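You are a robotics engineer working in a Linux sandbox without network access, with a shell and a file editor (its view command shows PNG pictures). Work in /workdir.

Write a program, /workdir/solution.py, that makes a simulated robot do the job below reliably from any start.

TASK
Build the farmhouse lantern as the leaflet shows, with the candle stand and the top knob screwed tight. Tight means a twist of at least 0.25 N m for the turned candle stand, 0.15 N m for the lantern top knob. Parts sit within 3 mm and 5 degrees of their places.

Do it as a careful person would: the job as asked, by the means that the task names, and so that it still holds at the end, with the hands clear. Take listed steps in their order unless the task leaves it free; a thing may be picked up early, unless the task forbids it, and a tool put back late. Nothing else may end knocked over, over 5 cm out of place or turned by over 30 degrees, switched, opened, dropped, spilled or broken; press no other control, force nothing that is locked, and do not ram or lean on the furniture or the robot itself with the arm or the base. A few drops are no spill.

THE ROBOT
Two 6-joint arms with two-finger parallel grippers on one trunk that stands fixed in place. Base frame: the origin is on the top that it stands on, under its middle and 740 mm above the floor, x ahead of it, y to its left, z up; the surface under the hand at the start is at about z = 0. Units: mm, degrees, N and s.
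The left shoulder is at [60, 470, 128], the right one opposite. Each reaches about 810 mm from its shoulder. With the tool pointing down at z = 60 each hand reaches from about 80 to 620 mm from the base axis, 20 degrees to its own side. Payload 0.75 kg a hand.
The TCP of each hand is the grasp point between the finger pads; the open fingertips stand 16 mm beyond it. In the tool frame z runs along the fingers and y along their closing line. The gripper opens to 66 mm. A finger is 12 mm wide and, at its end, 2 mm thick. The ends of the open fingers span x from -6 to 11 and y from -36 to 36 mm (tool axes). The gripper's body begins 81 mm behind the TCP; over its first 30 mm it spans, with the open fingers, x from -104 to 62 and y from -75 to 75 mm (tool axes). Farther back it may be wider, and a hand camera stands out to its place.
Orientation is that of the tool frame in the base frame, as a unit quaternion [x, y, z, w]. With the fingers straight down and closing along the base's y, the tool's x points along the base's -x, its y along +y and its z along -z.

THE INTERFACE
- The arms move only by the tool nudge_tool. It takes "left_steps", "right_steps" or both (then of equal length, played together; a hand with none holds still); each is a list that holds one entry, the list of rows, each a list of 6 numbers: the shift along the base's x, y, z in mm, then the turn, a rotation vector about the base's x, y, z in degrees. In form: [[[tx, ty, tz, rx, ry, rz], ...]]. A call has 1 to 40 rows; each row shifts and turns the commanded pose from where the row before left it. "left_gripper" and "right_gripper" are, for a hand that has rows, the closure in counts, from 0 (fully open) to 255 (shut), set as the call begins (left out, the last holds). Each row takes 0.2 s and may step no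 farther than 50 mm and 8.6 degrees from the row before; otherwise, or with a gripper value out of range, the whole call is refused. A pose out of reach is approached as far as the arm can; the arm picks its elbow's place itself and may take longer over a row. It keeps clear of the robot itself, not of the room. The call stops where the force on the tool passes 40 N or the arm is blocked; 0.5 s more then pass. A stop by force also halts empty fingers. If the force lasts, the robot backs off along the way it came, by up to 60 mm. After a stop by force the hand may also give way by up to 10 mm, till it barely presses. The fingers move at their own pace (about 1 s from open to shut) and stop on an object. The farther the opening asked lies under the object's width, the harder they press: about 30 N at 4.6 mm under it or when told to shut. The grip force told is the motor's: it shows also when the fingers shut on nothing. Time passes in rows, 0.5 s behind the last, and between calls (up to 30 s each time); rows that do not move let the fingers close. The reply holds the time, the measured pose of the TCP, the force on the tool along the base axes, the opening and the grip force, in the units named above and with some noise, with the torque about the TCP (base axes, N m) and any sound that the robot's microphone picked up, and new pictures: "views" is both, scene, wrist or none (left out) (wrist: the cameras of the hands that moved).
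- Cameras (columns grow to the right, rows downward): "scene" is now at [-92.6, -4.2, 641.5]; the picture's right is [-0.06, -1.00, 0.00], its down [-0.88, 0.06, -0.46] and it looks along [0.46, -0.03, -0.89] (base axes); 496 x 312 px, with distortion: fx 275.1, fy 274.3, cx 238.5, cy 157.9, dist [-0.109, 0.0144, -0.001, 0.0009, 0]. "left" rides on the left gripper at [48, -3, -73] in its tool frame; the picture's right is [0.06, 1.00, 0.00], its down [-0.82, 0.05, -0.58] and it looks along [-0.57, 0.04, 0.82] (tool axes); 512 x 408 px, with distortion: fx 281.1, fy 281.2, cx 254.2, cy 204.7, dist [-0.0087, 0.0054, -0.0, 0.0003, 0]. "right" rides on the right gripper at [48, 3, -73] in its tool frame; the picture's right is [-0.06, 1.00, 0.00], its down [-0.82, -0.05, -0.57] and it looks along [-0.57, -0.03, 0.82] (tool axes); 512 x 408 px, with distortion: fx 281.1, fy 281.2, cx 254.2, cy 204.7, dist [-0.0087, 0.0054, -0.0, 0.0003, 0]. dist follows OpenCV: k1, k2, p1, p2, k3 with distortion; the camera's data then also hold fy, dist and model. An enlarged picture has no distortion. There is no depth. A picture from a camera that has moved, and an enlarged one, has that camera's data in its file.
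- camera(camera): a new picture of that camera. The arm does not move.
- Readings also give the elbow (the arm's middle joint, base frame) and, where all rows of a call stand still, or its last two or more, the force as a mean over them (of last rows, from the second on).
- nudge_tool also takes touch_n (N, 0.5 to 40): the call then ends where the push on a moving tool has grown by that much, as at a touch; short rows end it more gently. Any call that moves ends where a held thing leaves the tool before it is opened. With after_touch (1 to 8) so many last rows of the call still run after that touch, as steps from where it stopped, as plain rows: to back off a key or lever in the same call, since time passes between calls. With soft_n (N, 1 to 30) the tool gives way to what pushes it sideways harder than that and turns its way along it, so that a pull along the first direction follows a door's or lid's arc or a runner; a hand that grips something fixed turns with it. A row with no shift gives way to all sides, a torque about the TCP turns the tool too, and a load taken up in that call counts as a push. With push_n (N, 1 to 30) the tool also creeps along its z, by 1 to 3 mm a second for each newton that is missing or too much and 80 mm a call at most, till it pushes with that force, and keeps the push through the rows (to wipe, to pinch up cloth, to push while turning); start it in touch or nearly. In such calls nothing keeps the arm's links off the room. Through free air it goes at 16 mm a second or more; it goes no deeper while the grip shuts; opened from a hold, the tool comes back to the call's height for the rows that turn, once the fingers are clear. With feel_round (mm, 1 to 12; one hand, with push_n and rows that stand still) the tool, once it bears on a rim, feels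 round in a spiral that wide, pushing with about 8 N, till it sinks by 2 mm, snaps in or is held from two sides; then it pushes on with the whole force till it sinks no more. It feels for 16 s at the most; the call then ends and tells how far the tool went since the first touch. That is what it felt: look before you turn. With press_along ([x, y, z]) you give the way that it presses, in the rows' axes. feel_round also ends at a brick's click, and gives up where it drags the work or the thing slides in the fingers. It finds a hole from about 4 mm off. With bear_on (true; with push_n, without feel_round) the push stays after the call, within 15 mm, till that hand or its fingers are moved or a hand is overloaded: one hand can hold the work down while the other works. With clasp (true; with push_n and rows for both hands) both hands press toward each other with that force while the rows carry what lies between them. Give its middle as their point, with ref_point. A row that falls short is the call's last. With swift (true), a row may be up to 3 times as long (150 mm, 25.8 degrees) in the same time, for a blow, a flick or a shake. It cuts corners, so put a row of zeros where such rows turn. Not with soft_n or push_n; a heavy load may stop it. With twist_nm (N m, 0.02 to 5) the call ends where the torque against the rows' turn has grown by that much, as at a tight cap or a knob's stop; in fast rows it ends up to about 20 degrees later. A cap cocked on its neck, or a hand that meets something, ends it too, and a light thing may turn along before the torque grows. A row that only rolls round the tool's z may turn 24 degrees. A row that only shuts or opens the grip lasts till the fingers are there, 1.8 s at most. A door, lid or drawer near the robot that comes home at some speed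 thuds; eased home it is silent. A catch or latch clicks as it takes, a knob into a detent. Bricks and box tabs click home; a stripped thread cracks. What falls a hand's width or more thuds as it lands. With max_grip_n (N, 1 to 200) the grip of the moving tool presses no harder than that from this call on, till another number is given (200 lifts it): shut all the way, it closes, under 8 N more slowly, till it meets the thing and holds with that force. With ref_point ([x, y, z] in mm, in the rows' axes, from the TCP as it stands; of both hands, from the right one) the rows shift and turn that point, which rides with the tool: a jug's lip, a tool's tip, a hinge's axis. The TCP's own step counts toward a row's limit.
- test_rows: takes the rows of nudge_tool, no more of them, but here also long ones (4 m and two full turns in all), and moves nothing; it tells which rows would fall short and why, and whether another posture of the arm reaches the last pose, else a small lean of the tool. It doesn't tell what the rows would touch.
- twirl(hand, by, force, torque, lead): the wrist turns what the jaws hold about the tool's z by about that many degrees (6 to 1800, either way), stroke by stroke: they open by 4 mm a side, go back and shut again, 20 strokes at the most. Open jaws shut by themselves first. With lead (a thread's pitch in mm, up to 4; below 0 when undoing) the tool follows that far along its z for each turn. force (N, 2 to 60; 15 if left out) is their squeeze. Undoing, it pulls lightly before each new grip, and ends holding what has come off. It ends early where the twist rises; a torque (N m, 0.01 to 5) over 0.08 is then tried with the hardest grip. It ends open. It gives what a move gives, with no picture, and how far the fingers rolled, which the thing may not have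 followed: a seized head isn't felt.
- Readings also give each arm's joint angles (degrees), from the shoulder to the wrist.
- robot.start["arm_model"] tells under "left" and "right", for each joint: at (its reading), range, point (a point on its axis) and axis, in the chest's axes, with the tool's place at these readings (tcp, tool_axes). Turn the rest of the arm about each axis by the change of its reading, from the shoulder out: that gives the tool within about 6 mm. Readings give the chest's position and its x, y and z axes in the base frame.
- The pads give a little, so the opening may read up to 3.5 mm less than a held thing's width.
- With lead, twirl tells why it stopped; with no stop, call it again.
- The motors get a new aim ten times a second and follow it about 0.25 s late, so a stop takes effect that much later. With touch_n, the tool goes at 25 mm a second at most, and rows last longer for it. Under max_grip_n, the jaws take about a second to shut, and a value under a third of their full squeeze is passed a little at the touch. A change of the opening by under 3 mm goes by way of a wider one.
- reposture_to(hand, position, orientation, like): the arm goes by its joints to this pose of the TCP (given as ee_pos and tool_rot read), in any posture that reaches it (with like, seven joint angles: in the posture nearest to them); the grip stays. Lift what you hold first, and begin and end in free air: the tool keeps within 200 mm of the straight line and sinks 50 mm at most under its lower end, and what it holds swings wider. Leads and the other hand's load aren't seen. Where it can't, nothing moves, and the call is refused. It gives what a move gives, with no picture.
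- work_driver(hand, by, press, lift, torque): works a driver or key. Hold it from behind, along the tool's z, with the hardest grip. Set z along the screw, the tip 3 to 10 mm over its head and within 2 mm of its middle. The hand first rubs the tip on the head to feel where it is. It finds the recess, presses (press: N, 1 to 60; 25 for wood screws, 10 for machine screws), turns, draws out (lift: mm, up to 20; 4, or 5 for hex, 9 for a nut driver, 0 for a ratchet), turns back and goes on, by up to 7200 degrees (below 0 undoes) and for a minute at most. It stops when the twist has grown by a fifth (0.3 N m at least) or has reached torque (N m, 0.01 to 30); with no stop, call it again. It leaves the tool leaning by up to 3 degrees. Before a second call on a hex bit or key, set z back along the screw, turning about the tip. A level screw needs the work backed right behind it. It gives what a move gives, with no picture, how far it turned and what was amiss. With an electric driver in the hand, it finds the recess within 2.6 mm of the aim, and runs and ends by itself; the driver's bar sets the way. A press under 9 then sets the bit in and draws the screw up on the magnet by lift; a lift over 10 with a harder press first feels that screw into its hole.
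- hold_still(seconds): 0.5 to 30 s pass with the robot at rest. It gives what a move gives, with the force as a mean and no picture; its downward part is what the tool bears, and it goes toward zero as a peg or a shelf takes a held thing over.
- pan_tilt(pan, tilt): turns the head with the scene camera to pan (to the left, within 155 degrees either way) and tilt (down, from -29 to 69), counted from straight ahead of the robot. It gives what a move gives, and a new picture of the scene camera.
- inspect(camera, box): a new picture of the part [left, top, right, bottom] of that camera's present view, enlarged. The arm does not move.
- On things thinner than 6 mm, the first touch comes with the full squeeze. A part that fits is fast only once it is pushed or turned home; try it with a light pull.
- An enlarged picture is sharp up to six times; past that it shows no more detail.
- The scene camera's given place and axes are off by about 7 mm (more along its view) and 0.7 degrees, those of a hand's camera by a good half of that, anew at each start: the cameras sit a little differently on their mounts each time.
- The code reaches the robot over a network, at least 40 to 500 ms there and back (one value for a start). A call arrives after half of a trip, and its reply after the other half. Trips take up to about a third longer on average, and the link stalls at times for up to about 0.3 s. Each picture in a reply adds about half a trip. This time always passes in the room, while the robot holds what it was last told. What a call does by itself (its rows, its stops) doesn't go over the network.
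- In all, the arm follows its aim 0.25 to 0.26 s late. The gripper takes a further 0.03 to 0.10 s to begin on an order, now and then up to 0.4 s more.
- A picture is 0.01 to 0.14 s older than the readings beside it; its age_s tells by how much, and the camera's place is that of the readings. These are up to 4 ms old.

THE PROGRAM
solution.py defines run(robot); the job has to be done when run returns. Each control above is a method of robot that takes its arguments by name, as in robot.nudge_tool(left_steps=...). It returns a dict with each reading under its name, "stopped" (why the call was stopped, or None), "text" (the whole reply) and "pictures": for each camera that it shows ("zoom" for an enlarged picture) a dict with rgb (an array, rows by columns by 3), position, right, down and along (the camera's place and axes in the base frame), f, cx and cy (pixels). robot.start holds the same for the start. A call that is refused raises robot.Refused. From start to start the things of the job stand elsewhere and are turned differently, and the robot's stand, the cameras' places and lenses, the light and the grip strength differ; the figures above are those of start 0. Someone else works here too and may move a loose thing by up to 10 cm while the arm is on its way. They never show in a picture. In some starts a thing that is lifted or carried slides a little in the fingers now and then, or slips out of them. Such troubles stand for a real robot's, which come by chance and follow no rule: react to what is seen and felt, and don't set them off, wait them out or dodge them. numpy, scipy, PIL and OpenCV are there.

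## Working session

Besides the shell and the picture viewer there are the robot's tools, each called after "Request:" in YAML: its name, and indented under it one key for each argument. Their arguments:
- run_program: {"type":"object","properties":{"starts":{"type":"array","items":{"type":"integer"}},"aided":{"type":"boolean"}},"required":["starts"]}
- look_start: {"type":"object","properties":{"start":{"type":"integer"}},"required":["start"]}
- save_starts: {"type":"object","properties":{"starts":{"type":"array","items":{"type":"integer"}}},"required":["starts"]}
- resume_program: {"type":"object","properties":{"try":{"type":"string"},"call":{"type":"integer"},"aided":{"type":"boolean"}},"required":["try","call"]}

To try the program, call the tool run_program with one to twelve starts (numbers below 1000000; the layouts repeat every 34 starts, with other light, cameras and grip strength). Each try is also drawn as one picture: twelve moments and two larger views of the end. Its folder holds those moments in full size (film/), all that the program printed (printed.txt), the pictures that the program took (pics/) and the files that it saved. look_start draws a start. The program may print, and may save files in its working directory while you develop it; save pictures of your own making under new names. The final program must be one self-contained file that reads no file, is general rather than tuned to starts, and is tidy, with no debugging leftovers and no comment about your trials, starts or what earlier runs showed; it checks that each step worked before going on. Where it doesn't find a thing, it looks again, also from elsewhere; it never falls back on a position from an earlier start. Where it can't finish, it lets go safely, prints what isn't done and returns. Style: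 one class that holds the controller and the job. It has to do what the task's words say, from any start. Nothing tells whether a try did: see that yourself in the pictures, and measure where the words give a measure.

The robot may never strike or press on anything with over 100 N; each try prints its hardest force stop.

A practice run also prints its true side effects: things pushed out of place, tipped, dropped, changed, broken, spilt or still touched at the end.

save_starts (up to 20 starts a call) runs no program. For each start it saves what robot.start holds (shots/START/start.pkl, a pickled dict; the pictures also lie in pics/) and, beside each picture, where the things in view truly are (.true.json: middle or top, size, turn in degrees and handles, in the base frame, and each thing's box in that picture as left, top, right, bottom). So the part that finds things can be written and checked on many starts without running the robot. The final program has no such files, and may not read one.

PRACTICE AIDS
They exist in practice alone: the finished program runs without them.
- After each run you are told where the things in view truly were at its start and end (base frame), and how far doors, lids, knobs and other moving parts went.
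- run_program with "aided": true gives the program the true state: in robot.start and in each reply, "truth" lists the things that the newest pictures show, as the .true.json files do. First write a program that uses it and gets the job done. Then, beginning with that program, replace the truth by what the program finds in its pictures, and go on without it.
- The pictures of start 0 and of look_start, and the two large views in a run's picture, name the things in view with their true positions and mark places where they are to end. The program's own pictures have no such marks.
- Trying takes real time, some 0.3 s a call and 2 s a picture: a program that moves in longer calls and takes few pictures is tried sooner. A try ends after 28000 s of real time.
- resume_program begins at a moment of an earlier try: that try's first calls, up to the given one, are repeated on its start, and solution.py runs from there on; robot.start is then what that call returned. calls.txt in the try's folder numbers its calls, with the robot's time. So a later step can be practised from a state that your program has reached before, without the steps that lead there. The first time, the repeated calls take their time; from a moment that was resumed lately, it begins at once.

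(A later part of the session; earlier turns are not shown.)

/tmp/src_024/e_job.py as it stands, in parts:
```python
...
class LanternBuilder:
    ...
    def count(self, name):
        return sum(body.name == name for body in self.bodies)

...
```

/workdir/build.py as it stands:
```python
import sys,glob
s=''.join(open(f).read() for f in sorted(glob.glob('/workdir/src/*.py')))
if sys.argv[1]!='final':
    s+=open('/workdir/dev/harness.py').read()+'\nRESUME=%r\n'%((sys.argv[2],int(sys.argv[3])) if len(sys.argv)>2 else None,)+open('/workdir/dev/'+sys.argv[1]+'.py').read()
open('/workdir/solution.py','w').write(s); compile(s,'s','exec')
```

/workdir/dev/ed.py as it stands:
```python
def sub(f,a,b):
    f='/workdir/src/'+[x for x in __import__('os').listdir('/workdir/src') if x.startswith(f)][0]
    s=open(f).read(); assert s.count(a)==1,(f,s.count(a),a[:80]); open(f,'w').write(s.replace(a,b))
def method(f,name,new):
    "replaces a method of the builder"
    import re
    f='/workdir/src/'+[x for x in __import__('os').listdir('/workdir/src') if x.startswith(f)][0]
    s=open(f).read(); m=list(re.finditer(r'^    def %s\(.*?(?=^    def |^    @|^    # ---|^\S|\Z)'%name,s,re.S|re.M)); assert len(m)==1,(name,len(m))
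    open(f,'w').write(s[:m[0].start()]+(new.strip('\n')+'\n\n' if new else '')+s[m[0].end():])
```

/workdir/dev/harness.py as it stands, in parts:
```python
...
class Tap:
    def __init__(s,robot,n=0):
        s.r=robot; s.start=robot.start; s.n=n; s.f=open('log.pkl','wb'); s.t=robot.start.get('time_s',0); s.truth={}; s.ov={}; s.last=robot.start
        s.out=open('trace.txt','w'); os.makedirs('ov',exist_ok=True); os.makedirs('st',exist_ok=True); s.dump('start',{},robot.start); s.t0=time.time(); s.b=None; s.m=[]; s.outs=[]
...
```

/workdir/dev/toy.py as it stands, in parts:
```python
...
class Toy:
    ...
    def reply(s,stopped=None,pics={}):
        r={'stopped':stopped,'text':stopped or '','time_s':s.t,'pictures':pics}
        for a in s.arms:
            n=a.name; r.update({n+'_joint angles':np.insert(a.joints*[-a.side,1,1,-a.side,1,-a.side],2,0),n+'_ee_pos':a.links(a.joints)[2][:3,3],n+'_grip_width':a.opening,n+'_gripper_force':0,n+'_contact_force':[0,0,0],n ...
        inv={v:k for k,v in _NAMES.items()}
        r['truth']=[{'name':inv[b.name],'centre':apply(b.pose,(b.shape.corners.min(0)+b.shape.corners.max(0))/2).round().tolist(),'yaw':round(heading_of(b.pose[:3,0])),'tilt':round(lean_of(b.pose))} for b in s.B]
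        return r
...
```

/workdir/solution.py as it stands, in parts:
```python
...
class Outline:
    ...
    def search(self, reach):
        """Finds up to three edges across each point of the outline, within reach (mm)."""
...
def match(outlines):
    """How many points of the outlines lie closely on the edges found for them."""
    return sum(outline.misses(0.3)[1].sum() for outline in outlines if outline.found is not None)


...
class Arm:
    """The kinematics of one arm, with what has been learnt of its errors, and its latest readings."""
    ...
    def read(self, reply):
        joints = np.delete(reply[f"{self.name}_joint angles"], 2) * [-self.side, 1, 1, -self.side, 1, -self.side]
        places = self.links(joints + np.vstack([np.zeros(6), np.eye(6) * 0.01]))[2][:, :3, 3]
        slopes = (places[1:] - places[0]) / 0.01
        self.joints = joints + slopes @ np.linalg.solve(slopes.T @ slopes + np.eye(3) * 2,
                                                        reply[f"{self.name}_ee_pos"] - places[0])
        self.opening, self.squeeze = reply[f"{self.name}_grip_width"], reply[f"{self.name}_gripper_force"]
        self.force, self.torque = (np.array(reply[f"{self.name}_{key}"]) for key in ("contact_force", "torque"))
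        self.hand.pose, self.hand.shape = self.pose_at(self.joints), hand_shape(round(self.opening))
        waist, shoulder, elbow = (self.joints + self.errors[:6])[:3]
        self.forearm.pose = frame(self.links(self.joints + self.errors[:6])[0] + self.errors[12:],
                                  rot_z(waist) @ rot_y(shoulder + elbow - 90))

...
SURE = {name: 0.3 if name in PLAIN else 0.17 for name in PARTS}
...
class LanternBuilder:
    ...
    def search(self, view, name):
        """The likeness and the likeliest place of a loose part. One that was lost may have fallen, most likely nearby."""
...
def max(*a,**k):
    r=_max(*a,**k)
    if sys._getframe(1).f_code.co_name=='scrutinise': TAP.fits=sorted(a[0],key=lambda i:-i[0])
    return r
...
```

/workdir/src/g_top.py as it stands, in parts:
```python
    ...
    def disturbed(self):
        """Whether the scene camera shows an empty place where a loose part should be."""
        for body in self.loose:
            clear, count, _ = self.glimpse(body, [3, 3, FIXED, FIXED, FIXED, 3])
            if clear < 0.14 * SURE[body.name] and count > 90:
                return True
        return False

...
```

```bash
cd /workdir/dev; python3 - <<'E'
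from ed import *
sub('g','0.14 * SURE[body.name]','0.25 * SURE[body.name]')
E
cd ..; python3 build.py final; python3 - <<'E'
import ast,re,collections
s=open('/workdir/solution.py').read(); t=ast.parse(s)
words=collections.Counter(re.findall(r'[A-Za-z_]\w*',s))
defs=set()
for n in ast.walk(t):
    if isinstance(n,(ast.FunctionDef,ast.ClassDef)): defs.add(n.name)
    if isinstance(n,ast.Name) and isinstance(n.ctx,ast.Store): defs.add(n.id)
    if isinstance(n,ast.Attribute) and isinstance(n.ctx,ast.Store): defs.add(n.attr)
    if isinstance(n,(ast.Import,ast.ImportFrom)): defs|={(a.asname or a.name).split('.')[0] for a in n.names}
print('once:',[d for d in defs if words[d]<2])
loads=collections.Counter(n.attr for n in ast.walk(t) if isinstance(n,ast.Attribute) and isinstance(n.ctx,ast.Load))
print('attrs never read:',{n.attr for n in ast.walk(t) if isinstance(n,ast.Attribute) and isinstance(n.ctx,ast.Store)}-set(loads))
for f in ast.walk(t):
    if isinstance(f,ast.FunctionDef):
        st={n.id for n in ast.walk(f) if isinstance(n,ast.Name) and isinstance(n.ctx,ast.Store)}|{a.arg for a in f.args.args}
        ld={n.id for n in ast.walk(f) if isinstance(n,ast.Name) and isinstance(n.ctx,ast.Load)}
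        if st-ld-{'_','self'}: print(f.name,st-ld-{'_','self'})
print(max(map(len,s.split('\n'))),len(s.split('\n')),[i for i,l in enumerate(s.split('\n'),1) if len(l)>130])
print([l for l in s.split('\n') if re.search(r'print|open\(|TODO|start 0|trial',l)])
E
(dev/tt.sh "3 1 0" "9 2 0.15" > /tmp/toy.txt 2>&1 &) ; cat src/a_geom.py src/b_parts.py
```

```text
once: ['squeeze']
attrs never read: {'force', 'torque', 'squeeze', 'index'}
130 2217 []
['            print(f"Giving up: {mishap}. Not done: {\', \'.join(self.undone())}.")']
"""Builds the farmhouse lantern with two arms, guided by edge models of its parts."""
import collections
import contextlib
import functools
import itertools

import cv2
import numpy as np
from scipy.optimize import least_squares
from scipy.sparse.csgraph import dijkstra
from scipy.spatial import ConvexHull, KDTree
from scipy.spatial.transform import Rotation

UP = np.array([0.0, 0.0, 1.0])
SIGHT = 30  # gaps wider than this are not told apart


# ---------------------------------------------------------------- rigid motions (mm, degrees)

def unit(v):
    v = np.asarray(v, float)
    return v / np.maximum(np.linalg.norm(v, axis=-1, keepdims=True), 1e-12)


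def turn(vector):
    return cv2.Rodrigues(np.radians(np.asarray(vector, float)))[0]


def turn_of(rotation):
    return Rotation.from_matrix(rotation).as_rotvec(degrees=True)


def spin(axis, angle):
    """The rotation about one of the three axes; a stack of them for a stack of angles."""
    cos, sin = np.cos(np.radians(angle)), np.sin(np.radians(angle))
    i, j = (axis + 1) % 3, (axis + 2) % 3
    rotation = np.zeros(np.shape(angle) + (3, 3))
    rotation[..., axis, axis] = 1
    rotation[..., i, i] = rotation[..., j, j] = cos
    rotation[..., j, i], rotation[..., i, j] = sin, -sin
    return rotation


rot_x, rot_y, rot_z = (functools.partial(spin, axis) for axis in range(3))
inverse = np.linalg.inv


def frame(origin=(0, 0, 0), rotation=np.eye(3)):
    pose = np.zeros(np.broadcast_shapes(np.shape(origin)[:-1], rotation.shape[:-2]) + (4, 4))
    pose[..., :3, :3], pose[..., :3, 3], pose[..., 3, 3] = rotation, origin, 1
    return pose


def apply(pose, points):
    origin = pose[:3, 3] if pose.ndim == 2 else pose[..., None, :3, 3]
    return np.asarray(points, float) @ np.swapaxes(pose[..., :3, :3], -1, -2) + origin


def shifted(pose, shift):
    return frame(pose[..., :3, 3] + shift, pose[..., :3, :3])


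def stepped(pose, step):
    """The pose after a shift and a turn about its own origin, both in the outer axes."""
    return frame(pose[..., :3, 3] + step[:3], turn(step[3:]) @ pose[..., :3, :3])


def step_between(start, end):
    return np.r_[end[:3, 3] - start[:3, 3], turn_of(end[:3, :3] @ start[:3, :3].T)]


def heading_of(vector):
    return np.degrees(np.arctan2(vector[1], vector[0]))


def level(angle):
    return np.array([np.cos(np.radians(angle)), np.sin(np.radians(angle)), 0.0])


def attitudes(headings, leans, rolls=(0,)):
    """Axes for each way of combining the heading and the lean of the third with a roll about it."""
    heading, lean, roll = np.array(list(itertools.product(headings, leans, rolls)), float).T
    return rot_z(heading) @ rot_y(lean) @ rot_z(roll)


def axes_along(vector):
    """Axes whose third runs along the vector."""
    return np.roll(np.linalg.svd([vector])[2], -1, axis=0).T


def lean_of(pose):
    return np.degrees(np.arccos(np.clip(pose[2, 2], -1, 1)))


# ---------------------------------------------------------------- shapes

class Lathe:
    """A body of revolution about z. The profile (r, z) runs anticlockwise round its section;
    a third entry marks a corner that shows as a ring. A rough one keeps to its profile only that closely."""

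    def __init__(self, profile, clear=False, rough=0.0, pitch=2.0, fewest=16):
        self.profile = np.array([p[:2] for p in profile], float)
        self.sharp = np.array([len(p) > 2 for p in profile])
        self.clear, self.rough = clear, rough
        self.radius, self.top = self.profile.max(axis=0)
        self.bottom = self.profile[:, 1].min()
        self.middle = UP * (self.top + self.bottom) / 2
        self.corners = np.vstack([polygon(r * np.cos(np.pi / 16), 16, z) for r, z in self.profile])
        self.pieces = [self.corners]
        along = np.roll(self.profile, -1, axis=0) - self.profile
        self.normals = unit(np.c_[along[:, 1], -along[:, 0]])
        counts = np.where(self.profile[:, 0] > 0, np.clip(6.3 * self.profile[:, 0] / pitch, fewest, 72), 0).astype(int)
        self.ring = np.repeat(np.arange(len(counts)), counts)
        self.ring_angle = np.concatenate([(np.arange(n) + 0.5) * 2 * np.pi / max(n, 1) for n in counts])
        counts = np.maximum(np.linalg.norm(along, axis=1) / pitch, 1).astype(int)
        self.side = np.repeat(np.arange(len(counts)), counts)
        self.side_share = np.concatenate([(np.arange(n) + 0.5) / n for n in counts])[:, None]
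        outline = np.round((self.profile - [0, self.bottom - SIGHT]) * 4).astype(np.int32)
        section = np.zeros(outline.max(axis=0)[::-1] + 4 * SIGHT, np.uint8)
        cv2.fillPoly(section, [outline], 1)
        self.field = (cv2.distanceTransform(1 - section, cv2.DIST_L2, 5) - cv2.distanceTransform(section, cv2.DIST_L2, 5)) / 4

    def cloud(self):
        return skin(self.pieces, 10.0)

    def edges(self, eye):
        """Points and tangents of the rings and the outline as seen from the eye, and which of them count."""
        r, z = self.profile[self.ring].T
        cos, sin = np.cos(self.ring_angle), np.sin(self.ring_angle)
        radial = eye[0] * cos + eye[1] * sin - r
        after, before = self.normals[self.ring], self.normals[self.ring - 1]
        faces_after = after[:, 0] * radial + after[:, 1] * (eye[2] - z) > 0
        faces_before = before[:, 0] * radial + before[:, 1] * (eye[2] - z) > 0
        shows = np.where(self.sharp[self.ring], faces_after | faces_before | self.clear,
                         (faces_after != faces_before) & (not self.clear))
        points, tangents, valid = [np.c_[r * cos, r * sin, z]], [np.c_[-sin, cos, 0 * z]], [shows]
        start, end = self.profile[self.side], np.roll(self.profile, -1, axis=0)[self.side]
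        r, z = (start + self.side_share * (end - start)).T
        nr, nz = self.normals[self.side].T
        grazing = (nr * r + nz * (z - eye[2])) / ((nr + 1e-9) * max(np.hypot(eye[0], eye[1]), 1e-6))
        for sign in (1, -1):
            angle = np.arctan2(eye[1], eye[0]) + sign * np.arccos(np.clip(grazing, -1, 1))
            cos, sin = np.cos(angle), np.sin(angle)
            points.append(np.c_[r * cos, r * sin, z])
            tangents.append(np.c_[-nz * cos, -nz * sin, nr])
            valid.append((np.abs(grazing) < 0.97) & (nr > 0.1))
        return np.vstack(points), np.vstack(tangents), np.concatenate(valid)

    def hides(self, points, eye):
        hidden = np.zeros(len(points), bool)
        if self.clear:
            return hidden
        rays = unit(eye - points)
        size = np.hypot(self.radius, (self.top - self.bottom) / 2)
        nearest = ((self.middle - points) * rays).sum(axis=1)
        near = np.flatnonzero(np.linalg.norm(points + rays * nearest[:, None] - self.middle, axis=1) < size)
        reach = np.maximum(nearest[near, None] + np.arange(-size, size, 1.0), 0)
        probes = points[near, None] + rays[near, None] * reach[..., None]
        hidden[near] = ((self.distance(probes) < -0.6) & (reach > 0.5)).any(axis=1)
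        return hidden

    def distance(self, points):
        rows = np.clip((points[..., 2] - self.bottom + SIGHT) * 4 + 0.5, 0, self.field.shape[0] - 1).astype(int)
        columns = np.minimum(np.hypot(points[..., 0], points[..., 1]) * 4 + 0.5, self.field.shape[1] - 1).astype(int)
        return self.field[rows, columns]


class Solid:
    """Convex pieces, given by their corners, with the straight edges that show and any turned pieces."""

    def __init__(self, pieces, lines=(), turned=(), pitch=3.0, margin=-0.3):
        self.margin, self.rough = margin, 0.0
        self.pieces = pieces + [piece.corners for piece in turned]
        self.corners, self.middle = np.vstack(self.pieces), np.vstack(pieces).mean(axis=0)
        self.hulls = [np.unique(ConvexHull(piece).equations.round(6), axis=0) for piece in pieces]
        self.turned = list(turned)
        self.lines = np.array(lines, float).reshape(-1, 2, 3)
        counts = np.maximum(np.linalg.norm(self.lines[:, 1] - self.lines[:, 0], axis=1) / pitch, 1).astype(int)
        self.line = np.repeat(np.arange(len(counts)), counts)
        self.share = np.array([(i + 0.5) / n for n in counts for i in range(n)]).reshape(-1, 1)

    def edges(self, eye):
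        start, end = self.lines[self.line, 0], self.lines[self.line, 1]
        sets = [(start + self.share * (end - start), unit(end - start), np.ones(len(start), bool))]
        sets += [piece.edges(eye) for piece in self.turned]
        return tuple(np.concatenate(column) for column in zip(*sets))

    def cloud(self):
        return skin(self.pieces, 10.0)

    def hides(self, points, eye):
        hidden = np.zeros(len(points), bool)
        for planes in self.hulls:
            if (planes[:, :3] @ eye + planes[:, 3]).max() < 5:
                continue
            outside = points @ planes[:, :3].T + planes[:, 3] - self.margin
            rate = (eye - points) @ planes[:, :3].T
            crossing = -outside / np.where(np.abs(rate) < 1e-9, 1e-9, rate)
            enter = np.where(rate < 0, crossing, 0).max(axis=1)
            hidden |= np.maximum(enter, 0) < np.where(rate < 0, 1, crossing).min(axis=1)
        for piece in self.turned:
            hidden |= piece.hides(points, eye)
        return hidden

    def distance(self, points):
        gaps = [(points @ planes[:, :3].T + planes[:, 3]).max(axis=1) for planes in self.hulls]
        return np.min(gaps + [piece.distance(points) for piece in self.turned], axis=0)


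def skin(pieces, pitch):
    """Points about a pitch apart all over the hulls of convex pieces."""
    points = [piece[ConvexHull(piece).vertices] for piece in pieces]
    for piece in pieces:
        for triangle in piece[ConvexHull(piece).simplices]:
            n = int(np.linalg.norm(triangle - np.roll(triangle, 1, axis=0), axis=1).max() / pitch) + 1
            points.append(np.array([(i, j, n - i - j) for i in range(n + 1) for j in range(n + 1 - i)]) / n @ triangle)
    corners, points = np.vstack(points[:len(pieces)]), np.vstack(points)
    return np.vstack([thinned(corners, 2.0), thinned(points, pitch)])


def thinned(points, pitch):
    return points[np.unique(np.round(points / pitch), axis=0, return_index=True)[1]]


def box(xs, ys, zs):
    return np.array(list(itertools.product(xs, ys, zs)), float)


def polygon(apothem, sides, z, middle=(0, 0)):
    return np.array([level((i + 0.5) * 360 / sides) * apothem / np.cos(np.pi / sides) + [*middle, z]
                     for i in range(sides)])


def loop(corners):
    return list(zip(corners, np.roll(corners, -1, axis=0)))


def prism(apothem, sides, bottom, top):
    """The corners and the edges of an upright regular prism."""
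    low, high = polygon(apothem, sides, bottom), polygon(apothem, sides, top)
    return np.vstack([low, high]), loop(low) + loop(high) + list(zip(low, high))


# ---------------------------------------------------------------- the parts and the hand

RING = "ring"
TRAY_BED = 4.0
FLOOR_FEET, FLOOR_TOP, STUD_TOP, MORTISE_RADIUS = 3.0, 29.0, 43.0, 74.0
BLOCK_TOP, ROD_TOP = 19.0, 67.7
RIB_HEIGHTS = [0, 27, 40, 56, 72, 90, 110, 130, 155, 182.6, 187.7]
RIB_MIDDLES = [0, 0, -0.9, -3.7, -7.6, -13.2, -20.8, -29.4, -41.7, -56.4, -56.4]


def rectangle(x, half_x, half_y, z):
    return box([x - half_x, x + half_x], [-half_y, half_y], [z])[[0, 1, 3, 2]]


def bolt(foot, top):
    return Lathe([(0, foot), (3.95, foot, RING), (3.95, top - 12, RING), (3.87, top - 11.7), (3.87, top - 1.5),
                  (2.95, top, RING), (0, top)], pitch=1.5)


def floor_shape():
    corners, lines = prism(95, 8, FLOOR_FEET, FLOOR_TOP)
    for angle in (0, 90, 180, 270):
        lines += loop(rectangle(MORTISE_RADIUS, 6.7, 8.7, FLOOR_TOP - 1.1) @ rot_z(angle).T)
    return Solid([corners - (corners[:, 2:] > FLOOR_FEET) * UP], lines, [bolt(FLOOR_TOP, STUD_TOP)])


def block_shape():
    corners, lines = prism(29, 4, 0, BLOCK_TOP)
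    return Solid([corners], lines, [bolt(BLOCK_TOP, ROD_TOP)], pitch=2.0)


def rib_shape():
    """A rib stands on its foot at the origin and bends toward -x. It has a dark dot on each flank."""
    body = [rectangle(0, 5.1, 6.2, 0), rectangle(0, 6.25, 8, 2.1)]
    body += [rectangle(x, 6.25, 8, z) for x, z in zip(RIB_MIDDLES[1:], RIB_HEIGHTS[1:])]
    tenon = [rectangle(RIB_MIDDLES[-1], half, half, z) for half, z in ((5.4, 187.5), (5.4, 193.9), (2.3, 200))]
    pieces, lines = [], 2 * loop(body[0]) + loop(body[1]) + 2 * loop(body[-1]) + loop(tenon[-1])
    for flank in (8, -8):
        lines += loop(polygon(3.2, 14, 0) @ rot_x(90) + [-49.4, flank, 169.5])
    for sections in (body, tenon):
        for low, high in zip(sections, sections[1:]):
            pieces.append(np.vstack([low, high]))
            lines += list(zip(low, high))
    return Solid(pieces, lines)


def tray_shape():
    """The rim of a tray whose long side runs along x."""
    rims = [box([s * 147, s * 155], [-135, 135], [0, 14]) for s in (1, -1)]
    rims += [box([-155, 155], [s * 127, s * 135], [0, 14]) for s in (1, -1)]
    lines = [([s * 153.6, -115, 14], [s * 153.6, 115, 14]) for s in (1, -1)]
    lines += [([-135, s * 134, 14], [135, s * 134, 14]) for s in (1, -1)]
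    return Solid(rims, lines, pitch=6.0)


def leaflet_shape():
    """It stands on its lower edge, along y, and leans back toward +x."""
    face = np.array([[0, -210, 2], [0, 210, 2], [150, 210, 265], [150, -210, 265]], float)
    return Solid([np.vstack([face, box([0, 193], [-210, 210], [0])])], loop(face), pitch=6.0)


SHAPES = {
    "tray": tray_shape(),
    "leaflet": leaflet_shape(),
    "pole": Solid([np.vstack([polygon(56, 8, 0), polygon(56, 8, 20)]),
                   np.vstack([polygon(36, 8, 0), polygon(30, 8, 560, (-125, 0))])]),
    "plinth": Solid([np.vstack([polygon(112, 8, 0), polygon(112, 8, 25)]),
                     np.vstack([polygon(75, 8, 0), polygon(75, 8, 85), polygon(58, 8, 170)])]),
    "zone": Lathe([(0, 0), (119, 0), (119, 85), (0, 85)]),  # the robot keeps its hand out of this, round the plinth
    "forearm": Solid([box([-25, 320], [-32, 32], [-25, 25])]),
    "floor": floor_shape(),
    "block": block_shape(),
    "rib": rib_shape(),
    "dish": Lathe([(4.5, 0, RING), (43.5, 0), (45.15, 1.45, RING), (46, 16, RING), (43, 16, RING), (42, 3.5),
                   (4.5, 3.5, RING)], clear=True, fewest=48),
    "stand": Lathe([(0, 12), (4.3, 12), (4.3, 0, RING), (26, 0, RING), (26, 4.9), (21.4, 10), (13.6, 14.4), (11.3, 19),
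                    (11.3, 25), (12.7, 30.2), (29, 40, RING), (29, 54, RING), (26.4, 54, RING), (26.4, 46.3, RING),
                    (18.2, 46.3, RING), (18.2, 40, RING), (0, 40)]),
    "votive": Lathe([(0, 0), (15.5, 0), (17, 1.1), (17, 42, RING), (14.5, 42, RING), (14.5, 39.6), (2, 39.6),
                     (3.8, 44.5), (2.4, 52), (0, 57)]),
    "chimney": Lathe([(22.1, 0, RING), (24.5, 0, RING), (24.5, 62, RING), (22.1, 62, RING)], clear=True),
    "roof": Lathe([(4.5, 0), (41.5, 0, RING), (41.5, 3, RING), (12, 3, RING), (12, 18, RING), (4.5, 18, RING)]),
    "ring": Lathe([(20.8 + 6.5 * np.cos(a), 6.9 + 6.6 * np.sin(a)) for a in np.radians(range(-90, 270, 30))], rough=0.7),
    "bead": Lathe([(4.5, 0, RING), (7.5, 0, RING), *((np.sqrt(12.5 ** 2 - z ** 2), 10 + z) for z in range(-8, 9, 2)),
                   (7.5, 20, RING), (4.5, 20, RING)], pitch=1.5),
    "knob": Lathe([(0, 10), (4.2, 10), (4.2, 0, RING), (13.9, 0, RING), (13.9, 4, RING), (11.3, 6), (9.1, 8.5), (9.9, 12),
                   (12.7, 16), (14.45, 18), (15.5, 20), (15.95, 24), (15.85, 28), (14.65, 32), (11, 36), (5.3, 39.4),
                   (0, 40.6)], pitch=1.5),
}


@functools.lru_cache(maxsize=None)
def hand_shape(opening):
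    """The hand in the tool frame: two fingers, their carriages, the rail, the motor, the camera and a bracket."""
    inner = opening / 2
    finger = np.vstack([box([-2, 9], [inner, inner + 2.7], [15.5]), box([-21, 22], [inner + 4, inner + 22], [-30]),
                        box([-31, 30], [inner + 7, inner + 30], [-58])])
    carriage = box([-31, 30], [inner + 7, inner + 30], [-81, -58])
    body = [box([-24, 24], [-64, 64], [-112, -81]), box([-36, 24], [-32, 32], [-215, -112]),
            box([24, 62], [-16, 16], [-102, -68]), box([-112, -24], [-25, 25], [-132, -80])]
    return Solid([piece * [1, side, 1] for piece in (finger, carriage) for side in (1, -1)] + body, margin=1.0)


def finger_edges(opening):
    """The edges of the fingers that their own camera sees."""
    lines = []
    for side in (1, -1):
        tip, heel, outer_tip, back, outer_back = (
            np.array([x, side * (opening / 2 + y), z]) for x, y, z in
            ((-1.1, 0, 15.3), (8.45, 0, 15.3), (8.45, 2.7, 15.3), (-21.35, 5.65, -40.3), (18, 21.2, -30.3)))
        lines += [(tip, back), (tip, heel), (outer_tip, outer_back)]
    return Solid([box([-1, 1], [-1, 1], [-200, -199])], lines, pitch=1.5)
```

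```bash
cd /workdir; sed -n 1,236p src/c_vis.py; sed -n 270,286p src/c_vis.py;  sed -n 338,370p src/c_vis.py; grep -nE 'squeeze|\.force|\.torque|\.index' dev/harness.py dev/toy*.py dev/x5.py | cut -c1-140; cat dev/tt.sh
```

```text
# ---------------------------------------------------------------- seeing

class Node:
    """Something with a pose: a part, a hand or a camera. It rides on its parent."""

    def __init__(self, name, pose, shape=None, parent=None):
        self.name, self.local, self.shape, self.parent = name, pose, shape, parent

    rest = None  # the pose on its parent that it ought to have
    pivot = np.zeros(3)  # the point about which a fit turns it, in its own frame
    axes = np.eye(3)  # the axes along and about which a fit moves it, in its parent's frame

    @property
    def pose(self):
        return self.local if self.parent is None else self.parent.pose @ self.local

    @pose.setter
    def pose(self, pose):
        self.local = pose if self.parent is None else inverse(self.parent.pose) @ pose

    @property
    def place(self):
        return self.pose[:3, 3]

    @property
    def middle(self):
        return apply(self.pose, self.shape.middle)

    @property
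    def size(self):
        return np.linalg.norm(self.shape.corners - self.shape.middle, axis=1).max()

    def locate(self, other):
        """Where another node is in this one's frame."""
        return apply(inverse(self.pose), other.place)

    def may_hide(self, middle, size, eye):
        """Whether the node comes near the lines of sight to a ball of that size."""
        own = self.middle - eye
        share = np.clip(own @ (middle - eye) / np.sum((middle - eye) ** 2), 0, 1)
        return np.linalg.norm(own - share * (middle - eye)) < self.size + size

    def nudged(self, step):
        step = np.r_[self.axes @ step[:3], self.axes @ step[3:]]
        return stepped(self.local @ frame(self.pivot), step) @ frame(-self.pivot)

    def nudge(self, step):
        self.local = self.nudged(step)

    def drift(self, before):
        """The nudge that has brought it here from an earlier pose on its parent."""
        step = step_between(before @ frame(self.pivot), self.local @ frame(self.pivot))
        return np.r_[step[:3] @ self.axes, step[3:] @ self.axes]

    def attach(self, parent):
        pose, self.parent, self.axes = self.pose, parent, np.eye(3)
        self.pose = pose

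    def chain(self):
        return [self] + ([] if self.parent is None else self.parent.chain())


def hull_of(pixels):
    return cv2.convexHull(np.round(pixels).astype(np.int32))


class View:
    """A picture without distortion, and the camera that took it."""

    def __init__(self, picture, camera):
        self.camera = camera
        self.f, self.middle = picture["f"], np.array([picture["cx"], picture["cy"]])
        self.rgb = np.ascontiguousarray(picture["rgb"])
        self.size = np.array(self.rgb.shape[1::-1])
        self.image = cv2.GaussianBlur(np.sqrt(self.rgb.astype(np.float32) + 8) * 20, (0, 0), 0.8)
        self._strengths = None

    def project(self, points):
        local = apply(inverse(self.camera.pose), points)
        depth = np.maximum(local[..., 2], 1.0)
        return local[..., :2] / depth[..., None] * self.f + self.middle, depth

    def rays(self, pixels):
        pixels = np.atleast_2d(pixels)
        return np.c_[(pixels - self.middle) / self.f, np.ones(len(pixels))] @ self.camera.pose[:3, :3].T

    def on_plane(self, pixels, height):
        rays = self.rays(pixels)
        return self.camera.place + rays * ((height - self.camera.place[2]) / rays[:, 2:])

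    def inside(self, pixels, margin=3):
        return np.all((pixels >= margin) & (pixels <= self.size - 1 - margin), axis=-1)

    def sample(self, pixels, image=None):
        pixels = pixels.astype(np.float32)
        return cv2.remap(self.image if image is None else image, pixels[..., 0], pixels[..., 1],
                         cv2.INTER_LINEAR, borderMode=cv2.BORDER_REPLICATE)

    def colours(self, body):
        """The colours of the pixels that the body's convex hull covers."""
        mask = np.zeros(self.size[::-1], np.uint8)
        cv2.fillConvexPoly(mask, hull_of(self.project(apply(body.pose, body.shape.corners))[0]), 1)
        return self.rgb[mask > 0]

    def tint(self, body):
        """Log red / green, log green / blue and log brightness of the brighter pixels that the body covers.

        Of foliage, the greener pixels count instead."""
        colours = np.log(self.colours(body) + 1.0)
        if not len(colours):
            return np.zeros(3)
        order = np.argsort(colours @ ([-1, 1, 0] if body.shape.rough else [1, 1, 1]))
        logs = np.median(colours[order[int(0.6 * len(colours)):]], axis=0)
        return np.r_[-np.diff(logs), logs.mean()]

    def contrast(self, body):
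        """The log ratio of the brightest to the darkest pixels that the body covers."""
        brightness = np.log(self.colours(body).sum(axis=1) + 3.0)
        return np.ptp(np.percentile(brightness, [3, 97])) if len(brightness) else 0.0

    def blank(self, bodies):
        """Takes the edges that these bodies account for out of further searches."""
        mask = np.zeros(self.size[::-1], np.uint8)
        for pixels, depths in (self.project(apply(body.pose, piece)) for body in bodies for piece in body.shape.pieces):
            if depths.min() > 10:
                cv2.fillConvexPoly(mask, hull_of(pixels), 1)
                cv2.polylines(mask, [hull_of(pixels)], True, 1, int(np.clip(4 * self.f / depths.mean(), 4, 24)))
        for strength in self.strengths():
            strength[mask > 0] = 0

    def strengths(self):
        """For each of twelve directions, how clearly an edge runs across it, from 0 to 1."""
        if self._strengths is None:
            gx, gy = (cv2.Sobel(self.image, cv2.CV_32F, *d, scale=1 / 8) for d in ((1, 0), (0, 1)))
            xx, xy, yy = (cv2.GaussianBlur((a * b).sum(axis=2), (0, 0), 0.7) for a, b in ((gx, gx), (gx, gy), (gy, gy)))
            size = np.sqrt(xx + yy)
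            ridge = size / (size + 1.0 + cv2.GaussianBlur(size, (0, 0), 5.0))
            self._strengths = []
            for angle in np.arange(12) * np.pi / 12:
                c, s = np.float32(np.cos(angle)), np.float32(np.sin(angle))
                share = (c * c * xx + 2 * c * s * xy + s * s * yy) / (xx + yy + 1e-6)
                self._strengths.append(ridge * (share ** 4 - 0.27))
        return self._strengths


class Outline:
    """The edges of a body that one view should show, and the edges found near them."""

    def __init__(self, view, body, others=()):
        self.view, self.body = view, body
        pose, eye = body.pose, view.camera.place
        own_eye = apply(inverse(pose), eye)
        points, tangents, valid = body.shape.edges(own_eye)
        pixels, depth = view.project(apply(pose, points))
        valid = valid & view.inside(pixels) & (depth > 15)
        valid &= np.linalg.norm(np.cross(tangents, unit(own_eye - points)), axis=1) > 0.25
        index = np.flatnonzero(valid)
        index = index[~body.shape.hides(points[index], own_eye)]
        middle, size = body.middle, body.size
        for other in others:
            if other is not body and len(index) and other.may_hide(middle, size, eye):
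                into = inverse(other.pose)
                index = index[~other.shape.hides(apply(into @ pose, points[index]), apply(into, eye))]
        self.index, self.points = index, points[index]
        along = view.project(apply(pose, self.points + 0.1 * tangents[index]))[0] - pixels[index]
        self.normals = unit(along[:, ::-1] * [1, -1])
        self.pixels, self.scale = pixels[index], view.f / depth[index]
        self.found = self.quality = None

    def scores(self, low, high):
        """The mean edge strength under the outline for each whole-pixel shift from low to high."""
        strengths, size = self.view.strengths(), np.subtract(high, low) + 1
        total = np.zeros(size[::-1], np.float32)
        bins = np.round(np.arctan2(self.normals[:, 1], self.normals[:, 0]) * 12 / np.pi).astype(int) % 12
        width, height = self.view.size
        for (u, v), b in zip((np.round(self.pixels).astype(int) + low).tolist(), bins.tolist()):
            u0, v0, u1, v1 = max(u, 0), max(v, 0), min(u + size[0], width), min(v + size[1], height)
            if u1 > u0 and v1 > v0:
                total[v0 - v:v1 - v, u0 - u:u1 - u] += strengths[b][v0:v1, u0:u1]
        return total / max(len(bins), 1)

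    def snap(self, reach):
        """Takes the shift within reach (mm) that best lays the outline on the picture's edges."""
        span = int(np.clip(reach * np.median(self.scale), 2, 150))
        scores = self.scores((-span, -span), (span, span))
        grid = np.arange(-span, span + 1) / span
        scores *= 1 - 0.12 * (grid[None] ** 2 + grid[:, None] ** 2)
        shift = np.array(np.unravel_index(scores.argmax(), scores.shape)[::-1]) - span
        self.found = ((self.pixels + shift) * self.normals).sum(axis=1)[:, None]
        self.quality = np.ones_like(self.found)

    def search(self, reach):
        """Finds up to three edges across each point of the outline, within reach (mm)."""
        span = np.clip(reach * np.median(self.scale), 2.5, 40)
        across = np.arange(-span - 1, span + 1.01, 0.5)
        line = self.pixels[:, None] + across[:, None] * self.normals[:, None]
        sideways = self.normals[:, None, ::-1] * [1, -1]
        colours = sum(self.view.sample(line + k * sideways) for k in (-2.4, -1.2, 0, 1.2, 2.4)) / 5
        slope = np.linalg.norm(colours[:, 2:] - colours[:, :-2], axis=2)
        left, middle, right = slope[:, :-2], slope[:, 1:-1], slope[:, 2:]
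        peaks = np.where((middle > left) & (middle >= right) & self.view.inside(line[:, 2:-2], 1), middle, 0)
        offsets = across[2:-2] + 0.25 * (right - left) / np.maximum(2 * middle - left - right, 1e-6)
        best = np.argsort(-peaks, axis=1)[:, :3]
        peaks = np.take_along_axis(peaks, best, axis=1)
        self.found = (self.pixels * self.normals).sum(axis=1)[:, None] + np.take_along_axis(offsets, best, axis=1)
        self.quality = peaks ** 2 / (peaks ** 2 + 1.0) * np.sqrt(peaks / (peaks[:, :1] + 1e-6))

    def misses(self, width):
        """How far (mm) each point lies from its likeliest edge, and how much that edge counts."""
        pixels = self.view.project(apply(self.body.pose, self.points))[0]
        misses = (self.found - (pixels * self.normals).sum(axis=1)[:, None]) / self.scale[:, None]
        spread = np.maximum(width, 0.8 / self.scale)[:, None]
        weights = self.quality / (1 + (misses / spread) ** 2) ** 2
        rows, best = np.arange(len(misses)), weights.argmax(axis=1)
        return misses[rows, best], weights[rows, best]

    def gradients(self):
        """The points in the room, and for each the way in which a move changes its miss."""
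        points, camera = apply(self.body.pose, self.points), self.view.camera.pose
        local = apply(inverse(camera), points)
        inward = -(self.normals * local[:, :2]).sum(axis=1) / local[:, 2]
        return points, np.c_[self.normals, inward] @ camera[:3, :3].T

    @property
    def strength(self):
        return float(self.scores((-1, -1), (1, 1)).max()) if len(self.points) else 0.0

    @property
    def support(self):
        """The share of the outline that lies on edges of the picture."""
        if self.found is None or not len(self.points):
            return 0.0
        return float(np.mean(self.misses(0.5)[1] > 0.3))


                # a whole outline may look a little wider or narrower than it is, which says nothing of its distance
                swell = np.tanh(((points - outline.body.middle) * ways).sum(axis=1))
                coupling = rows.T @ (weights * swell)
                share = coupling / (weights @ swell ** 2 + (rough + 0.25 / outline.scale.mean()) ** -2)
                matrix += (rows.T * weights) @ rows - np.outer(share, coupling)
                vector += rows.T @ (weights * misses) - share * (weights * swell @ misses)
            for node, step in zip(nodes, np.linalg.solve(matrix, vector).reshape(-1, 6)):
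                node.nudge(step)
    return outlines


def match(outlines):
    """How many points of the outlines lie closely on the edges found for them."""
    return sum(outline.misses(0.3)[1].sum() for outline in outlines if outline.found is not None)


def agreement(outlines):
    return np.array([[f, 0, cx], [0, f, cy], [0, 0, 1]])


def spot(view, shape, poses, area, spacing, count=6):
    """The poses in the area (x from, to, y from, to) at which a shape's outline best matches the view.

    poses holds those that it may have at the origin. Returns up to count of them, well apart, best first."""
    middle, found = shape.middle, []
    for x, y, rest in itertools.product(np.arange(area[0] + spacing / 2, area[1] + spacing / 2, spacing),
                                        np.arange(area[2] + spacing / 2, area[3] + spacing / 2, spacing), poses):
        body = Node("guess", shifted(rest, [x, y, 0]), shape)
        anchor = apply(body.pose, middle)
        pixel = view.project(anchor)[0]
        if not view.inside(pixel, -20):
            continue
        outline = Outline(view, body)
        cell = view.project(anchor + box([-0.55 * spacing, 0.55 * spacing], [-0.55 * spacing, 0.55 * spacing], [0]))[0]
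        low, high = (np.clip(np.round(corner - pixel), -150, 150).astype(int) for corner in (cell.min(0), cell.max(0)))
        scores = outline.scores(low, high) * min(1.0, len(outline.points) / 30)
        shift = np.array(np.unravel_index(scores.argmax(), scores.shape)[::-1]) + low
        found.append((scores.max(), shifted(body.pose, view.on_plane(pixel + shift, anchor[2])[0] - anchor)))
    best = []
    for _, pose in sorted(found, key=lambda item: -item[0]):
        if all(np.linalg.norm(apply(pose, middle) - apply(other, middle)) > 12 for other in best):
            best.append(pose)
            if len(best) == count:
                break
    return best
dev/harness.py:97:_trace('lower',lambda s,a,r,p:'xy %s F %s %s'%(apply(inverse(a[1].pose),a[0].load.place)[:2],a[0].force,_true(a[0].load)))
dev/harness.py:98:_trace('wiggle',lambda s,a,r,p:'xy %s F %s %s'%(apply(inverse(a[1].pose),a[0].load.place)[:2],a[0].force,_true(a[0].load))
dev/harness.py:99:_trace('grip',lambda s,a,r,p:(a[0].opening,a[0].squeeze))
dev/harness.py:100:_trace('swing',lambda s,a,r,p:'%s %s F %s T %s'%(a[0].joints,a[0].hand.place,a[0].force,(a[0].torque*100).round()))
#!/bin/bash
# tt.sh "layout seed slip" ... : toy runs, two at a time
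cd /workdir
printf '%s\n' "$@" | xargs -P2 -I{} sh -c 'set -- {}; timeout 1500 python3 dev/toy.py $1 $2 $3 > /tmp/toy_$1_$2.txt 2>&1'
for a in "$@"; do set -- $a; echo "== $a"; grep -v 'missing in layout \[\]' /tmp/toy_$1_$2.txt | sed 's/[a-z]*:in //g; s/np.float64//g' | cut -c1-200 | tail -5; grep -E 'work_on.*MISHAP|TOY|Error' runs/$((900+$2))_start$1/trace.txt | sed -E 's/ +/ /g' | cut -c1-130 | head -${H:-14}; done
```

```bash
cd /workdir/dev; python3 - <<'E'
from ed import *
sub('d','''        self.opening, self.squeeze = reply[f"{self.name}_grip_width"], reply[f"{self.name}_gripper_force"]
        self.force, self.torque = (np.array(reply[f"{self.name}_{key}"]) for key in ("contact_force", "torque"))
''','''        self.opening = reply[f"{self.name}_grip_width"]
''')
sub('c','self.index, self.points = index, points[index]','self.points = points[index]')
sub('c','''    def __init__(self, name, pose, shape=None, parent=None):
        self.name, self.local, self.shape, self.parent = name, pose, shape, parent

    rest = None  # the pose on its parent that it ought to have
    pivot = np.zeros(3)  # the point about which a fit turns it, in its own frame
    axes = np.eye(3)  # the axes along and about which a fit moves it, in its parent's frame
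''','''    def __init__(self, name, pose, shape=None, parent=None):
        self.name, self.local, self.shape, self.parent = name, pose, shape, parent
        self.rest = None  # the pose on its parent that it ought to have
        self.pivot = np.zeros(3)  # the point about which a fit turns it, in its own frame
        self.axes = np.eye(3)  # the axes along and about which a fit moves it, in its parent's frame
''')
s=open('harness.py').read()
s='''
_read=Arm.read
def _read2(self,reply):
    _read(self,reply); self.squeeze=reply[self.name+"_gripper_force"]
    self.force,self.torque=(np.array(reply[self.name+"_"+k]) for k in ("contact_force","torque"))
Arm.read=_read2
'''+s
open('harness.py','w').write(s)
E
cd ..; python3 build.py final; grep -n 'def fit_anew' -B3 solution.py | head; python3 - <<'E'
import re
s=open('/workdir/solution.py').read()
print('triple blank',[s[:m.start()].count('\n') for m in re.finditer(r'\n\n\n\n',s)], 'trailing',len(re.findall(r' \n',s)))
L=s.split('\n')
print([i for i,l in enumerate(L) if re.match(r'(def|class|@)',l) and not L[i-1].startswith('@') and not (L[i-1]=='' and (L[i-2]=='' or L[i-2].startswith('# ---')))])
print([ (i,L[i-2][:30]) for i,l in enumerate(L) if l.startswith('# ---') and not (L[i-1]=='' and L[i-2]=='')])
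E
sleep 150; cat /tmp/toy.txt; tail -n 3 runs/901_start3/trace.txt runs/902_start9/trace.txt | cut -c1-150
```

```text
662-    return [poses[index] for index in np.argsort(-scores)[:count]]
663-
664-
665:def fit_anew(pairs, free, others=(), reach=0.0, tries=10, scatter=(2, 2, 2, 5, 5, 5)):
--
1250-    def fit(self, pairs, free, **options):
1251-        return fit(pairs, free, self.screens, **options)
1252-
1253:    def fit_anew(self, pairs, free, **options):
triple blank [] trailing 0
[]
[(358, '    return Solid([box([-1, 1],'), (722, '    return best'), (879, '        return np.hstack([appl')]
==> runs/901_start3/trace.txt <==
 450   655s best_turn rib -> (3.72,0) [0 calls 2.6s] 
 450   655s best_carry rib (rib,rib) -> (3.72,left,[-3.9 -8.2 56.6],rib) [0 calls 0.3s] 
 452   668s travel right [-20.3 -36.4 102.5   3.6 104.5 -19.1] ->  [2 calls 2.1s] [-20.3 -36.4 102.5   3.6 104.5 -19.1]

==> runs/902_start9/trace.txt <==
 435   627s best_turn rib -> (5.21,0) [0 calls 5.6s] 
 435   627s best_carry rib (rib,rib) -> (5.21,left,[-6.2 -8.2 66.5],rib) [0 calls 0.3s] 
 437   639s travel left [-25.4   7.3 111.9  -8.8  75.5 -35.5] 30.40 ->  [2 calls 2.2s] [-25.4   7.3 111.9  -8.8  75.5 -35.5]
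```

```bash
cd /workdir; for f in b_parts d_arm e_job; do sed -i '1i\\' src/$f.py; done; python3 build.py final; python3 - <<'E'
import re
s=open('/workdir/solution.py').read()
L=s.split('\n')
print([s[:m.start()].count('\n') for m in re.finditer(r'\n\n\n\n',s)],[ (i,L[i-2][:30]) for i,l in enumerate(L) if l.startswith('# ---') and not (L[i-1]=='' and L[i-2]=='')])
E
sleep 170; cat /tmp/toy.txt; grep -cE ' recover ' runs/901_start3/trace.txt runs/902_start9/trace.txt;  grep -E 'glimpse' runs/901_start3/trace.txt | awk '{print $4,$7}' | cut -d, -f1,2 | sort | awk '{a[$1]=a[$1]" "$2} END{for(k in a)print k,a[k]}' | cut -c1-220
```

```text
[242] [(359, '    return Solid([box([-1, 1],')]
runs/901_start3/trace.txt:0
runs/902_start9/trace.txt:2
stand  (0.29,360 (0.29,360
dish  (0.29,326
chimney  (0.00,0 (0.36,344 (0.36,344 (0.36,77 (0.38,113
block  (0.00,0 (0.00,0 (0.00,0 (0.38,284 (0.39,279 (0.39,283 (0.40,274 (0.41,263 (0.42,249 (0.42,271 (0.43,304 (0.43,304 (0.46,98
ring  (0.00,0 (0.00,0 (0.25,29 (0.50,58 (0.52,108 (0.52,116 (0.52,122 (0.52,122 (0.52,122 (0.52,122 (0.52,122 (0.52,122 (0.52,122 (0.52,122 (0.52,122
rib  (0.31,273 (0.31,273 (0.31,273 (0.31,273 (0.31,273 (0.31,273 (0.31,273 (0.31,273 (0.31,273 (0.32,275 (0.32,275 (0.32,275 (0.32,275 (0.32,275 (0.32,275 (0.32,278 (0.32,278 (0.32,278 (0.32,278 (0.32,278 (0.32,278 (0.32
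votive  (0.00,0 (0.26,91 (0.27,164 (0.29,190
bead  (0.00,0 (0.00,0 (0.34,75 (0.35,74 (0.35,92 (0.37,105 (0.38,110 (0.38,110 (0.38,110 (0.38,110 (0.38,110 (0.38,110 (0.38,110 (0.38,110 (0.38,110 (0.38,110
knob  (0.35,101 (0.36,126 (0.36,131 (0.36,131 (0.36,131 (0.36,131 (0.36,131 (0.36,131 (0.36,131 (0.36,131 (0.36,131 (0.36,131 (0.36,131 (0.36,131 (0.36,131 (0.36,131 (0.36,131 (0.37,152
roof  (0.00,0 (0.00,0 (0.00,0 (0.26,39 (0.33,197 (0.33,197 (0.33,197 (0.33,197 (0.33,197 (0.33,197 (0.33,197 (0.33,197 (0.33,197 (0.33,197
```

```bash
cd /workdir; sed -i '1d' src/b_parts.py; sed -i '1i\\' src/c_vis.py; python3 build.py final; python3 - <<'E'
import re
s=open('/workdir/solution.py').read()
L=s.split('\n')
print([s[:m.start()].count('\n') for m in re.finditer(r'\n\n\n\n',s)],[ (i,L[i-2][:30]) for i,l in enumerate(L) if l.startswith('# ---') and not (L[i-1]=='' and L[i-2]=='')])
E
sleep 45; cat /tmp/toy.txt; tail -n 2 runs/901_start3/trace.txt runs/902_start9/trace.txt | cut -c1-150; grep -E 'work_on.*MISHAP' runs/902_start9/trace.txt
```

```text
[] []
==> runs/901_start3/trace.txt <==
 902  1375s clear_hands ->  [0 calls 0.0s] 
 902  1375s END real 357s cpu 352s rss 282 MB

==> runs/902_start9/trace.txt <==
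 771  1123s look_at_floor -> 0.53 [1 calls 0.1s] [281.3  34.4] 18.3 s:flo 0.95/325 s:sta 0.78/216
 771  1123s best_carry ring (ring) -> (4.92,right,[-0.  -3.7 19.9],ring) [0 calls 0.2s] 
 446   656s work_on rib MISHAP the rib slipped out of the fingers 
 665   989s work_on block MISHAP the block slipped out of the fingers 
```

```bash
cd /workdir; mkdir -p /tmp/src_033 && cp src/*.py /tmp/src_033/; cp solution.py /tmp/final_033.py; tail -5 solution.py; grep -c _trace solution.py
```

```text
            self.clear_hands()


def run(robot):
    LanternBuilder(robot).build()
0
```

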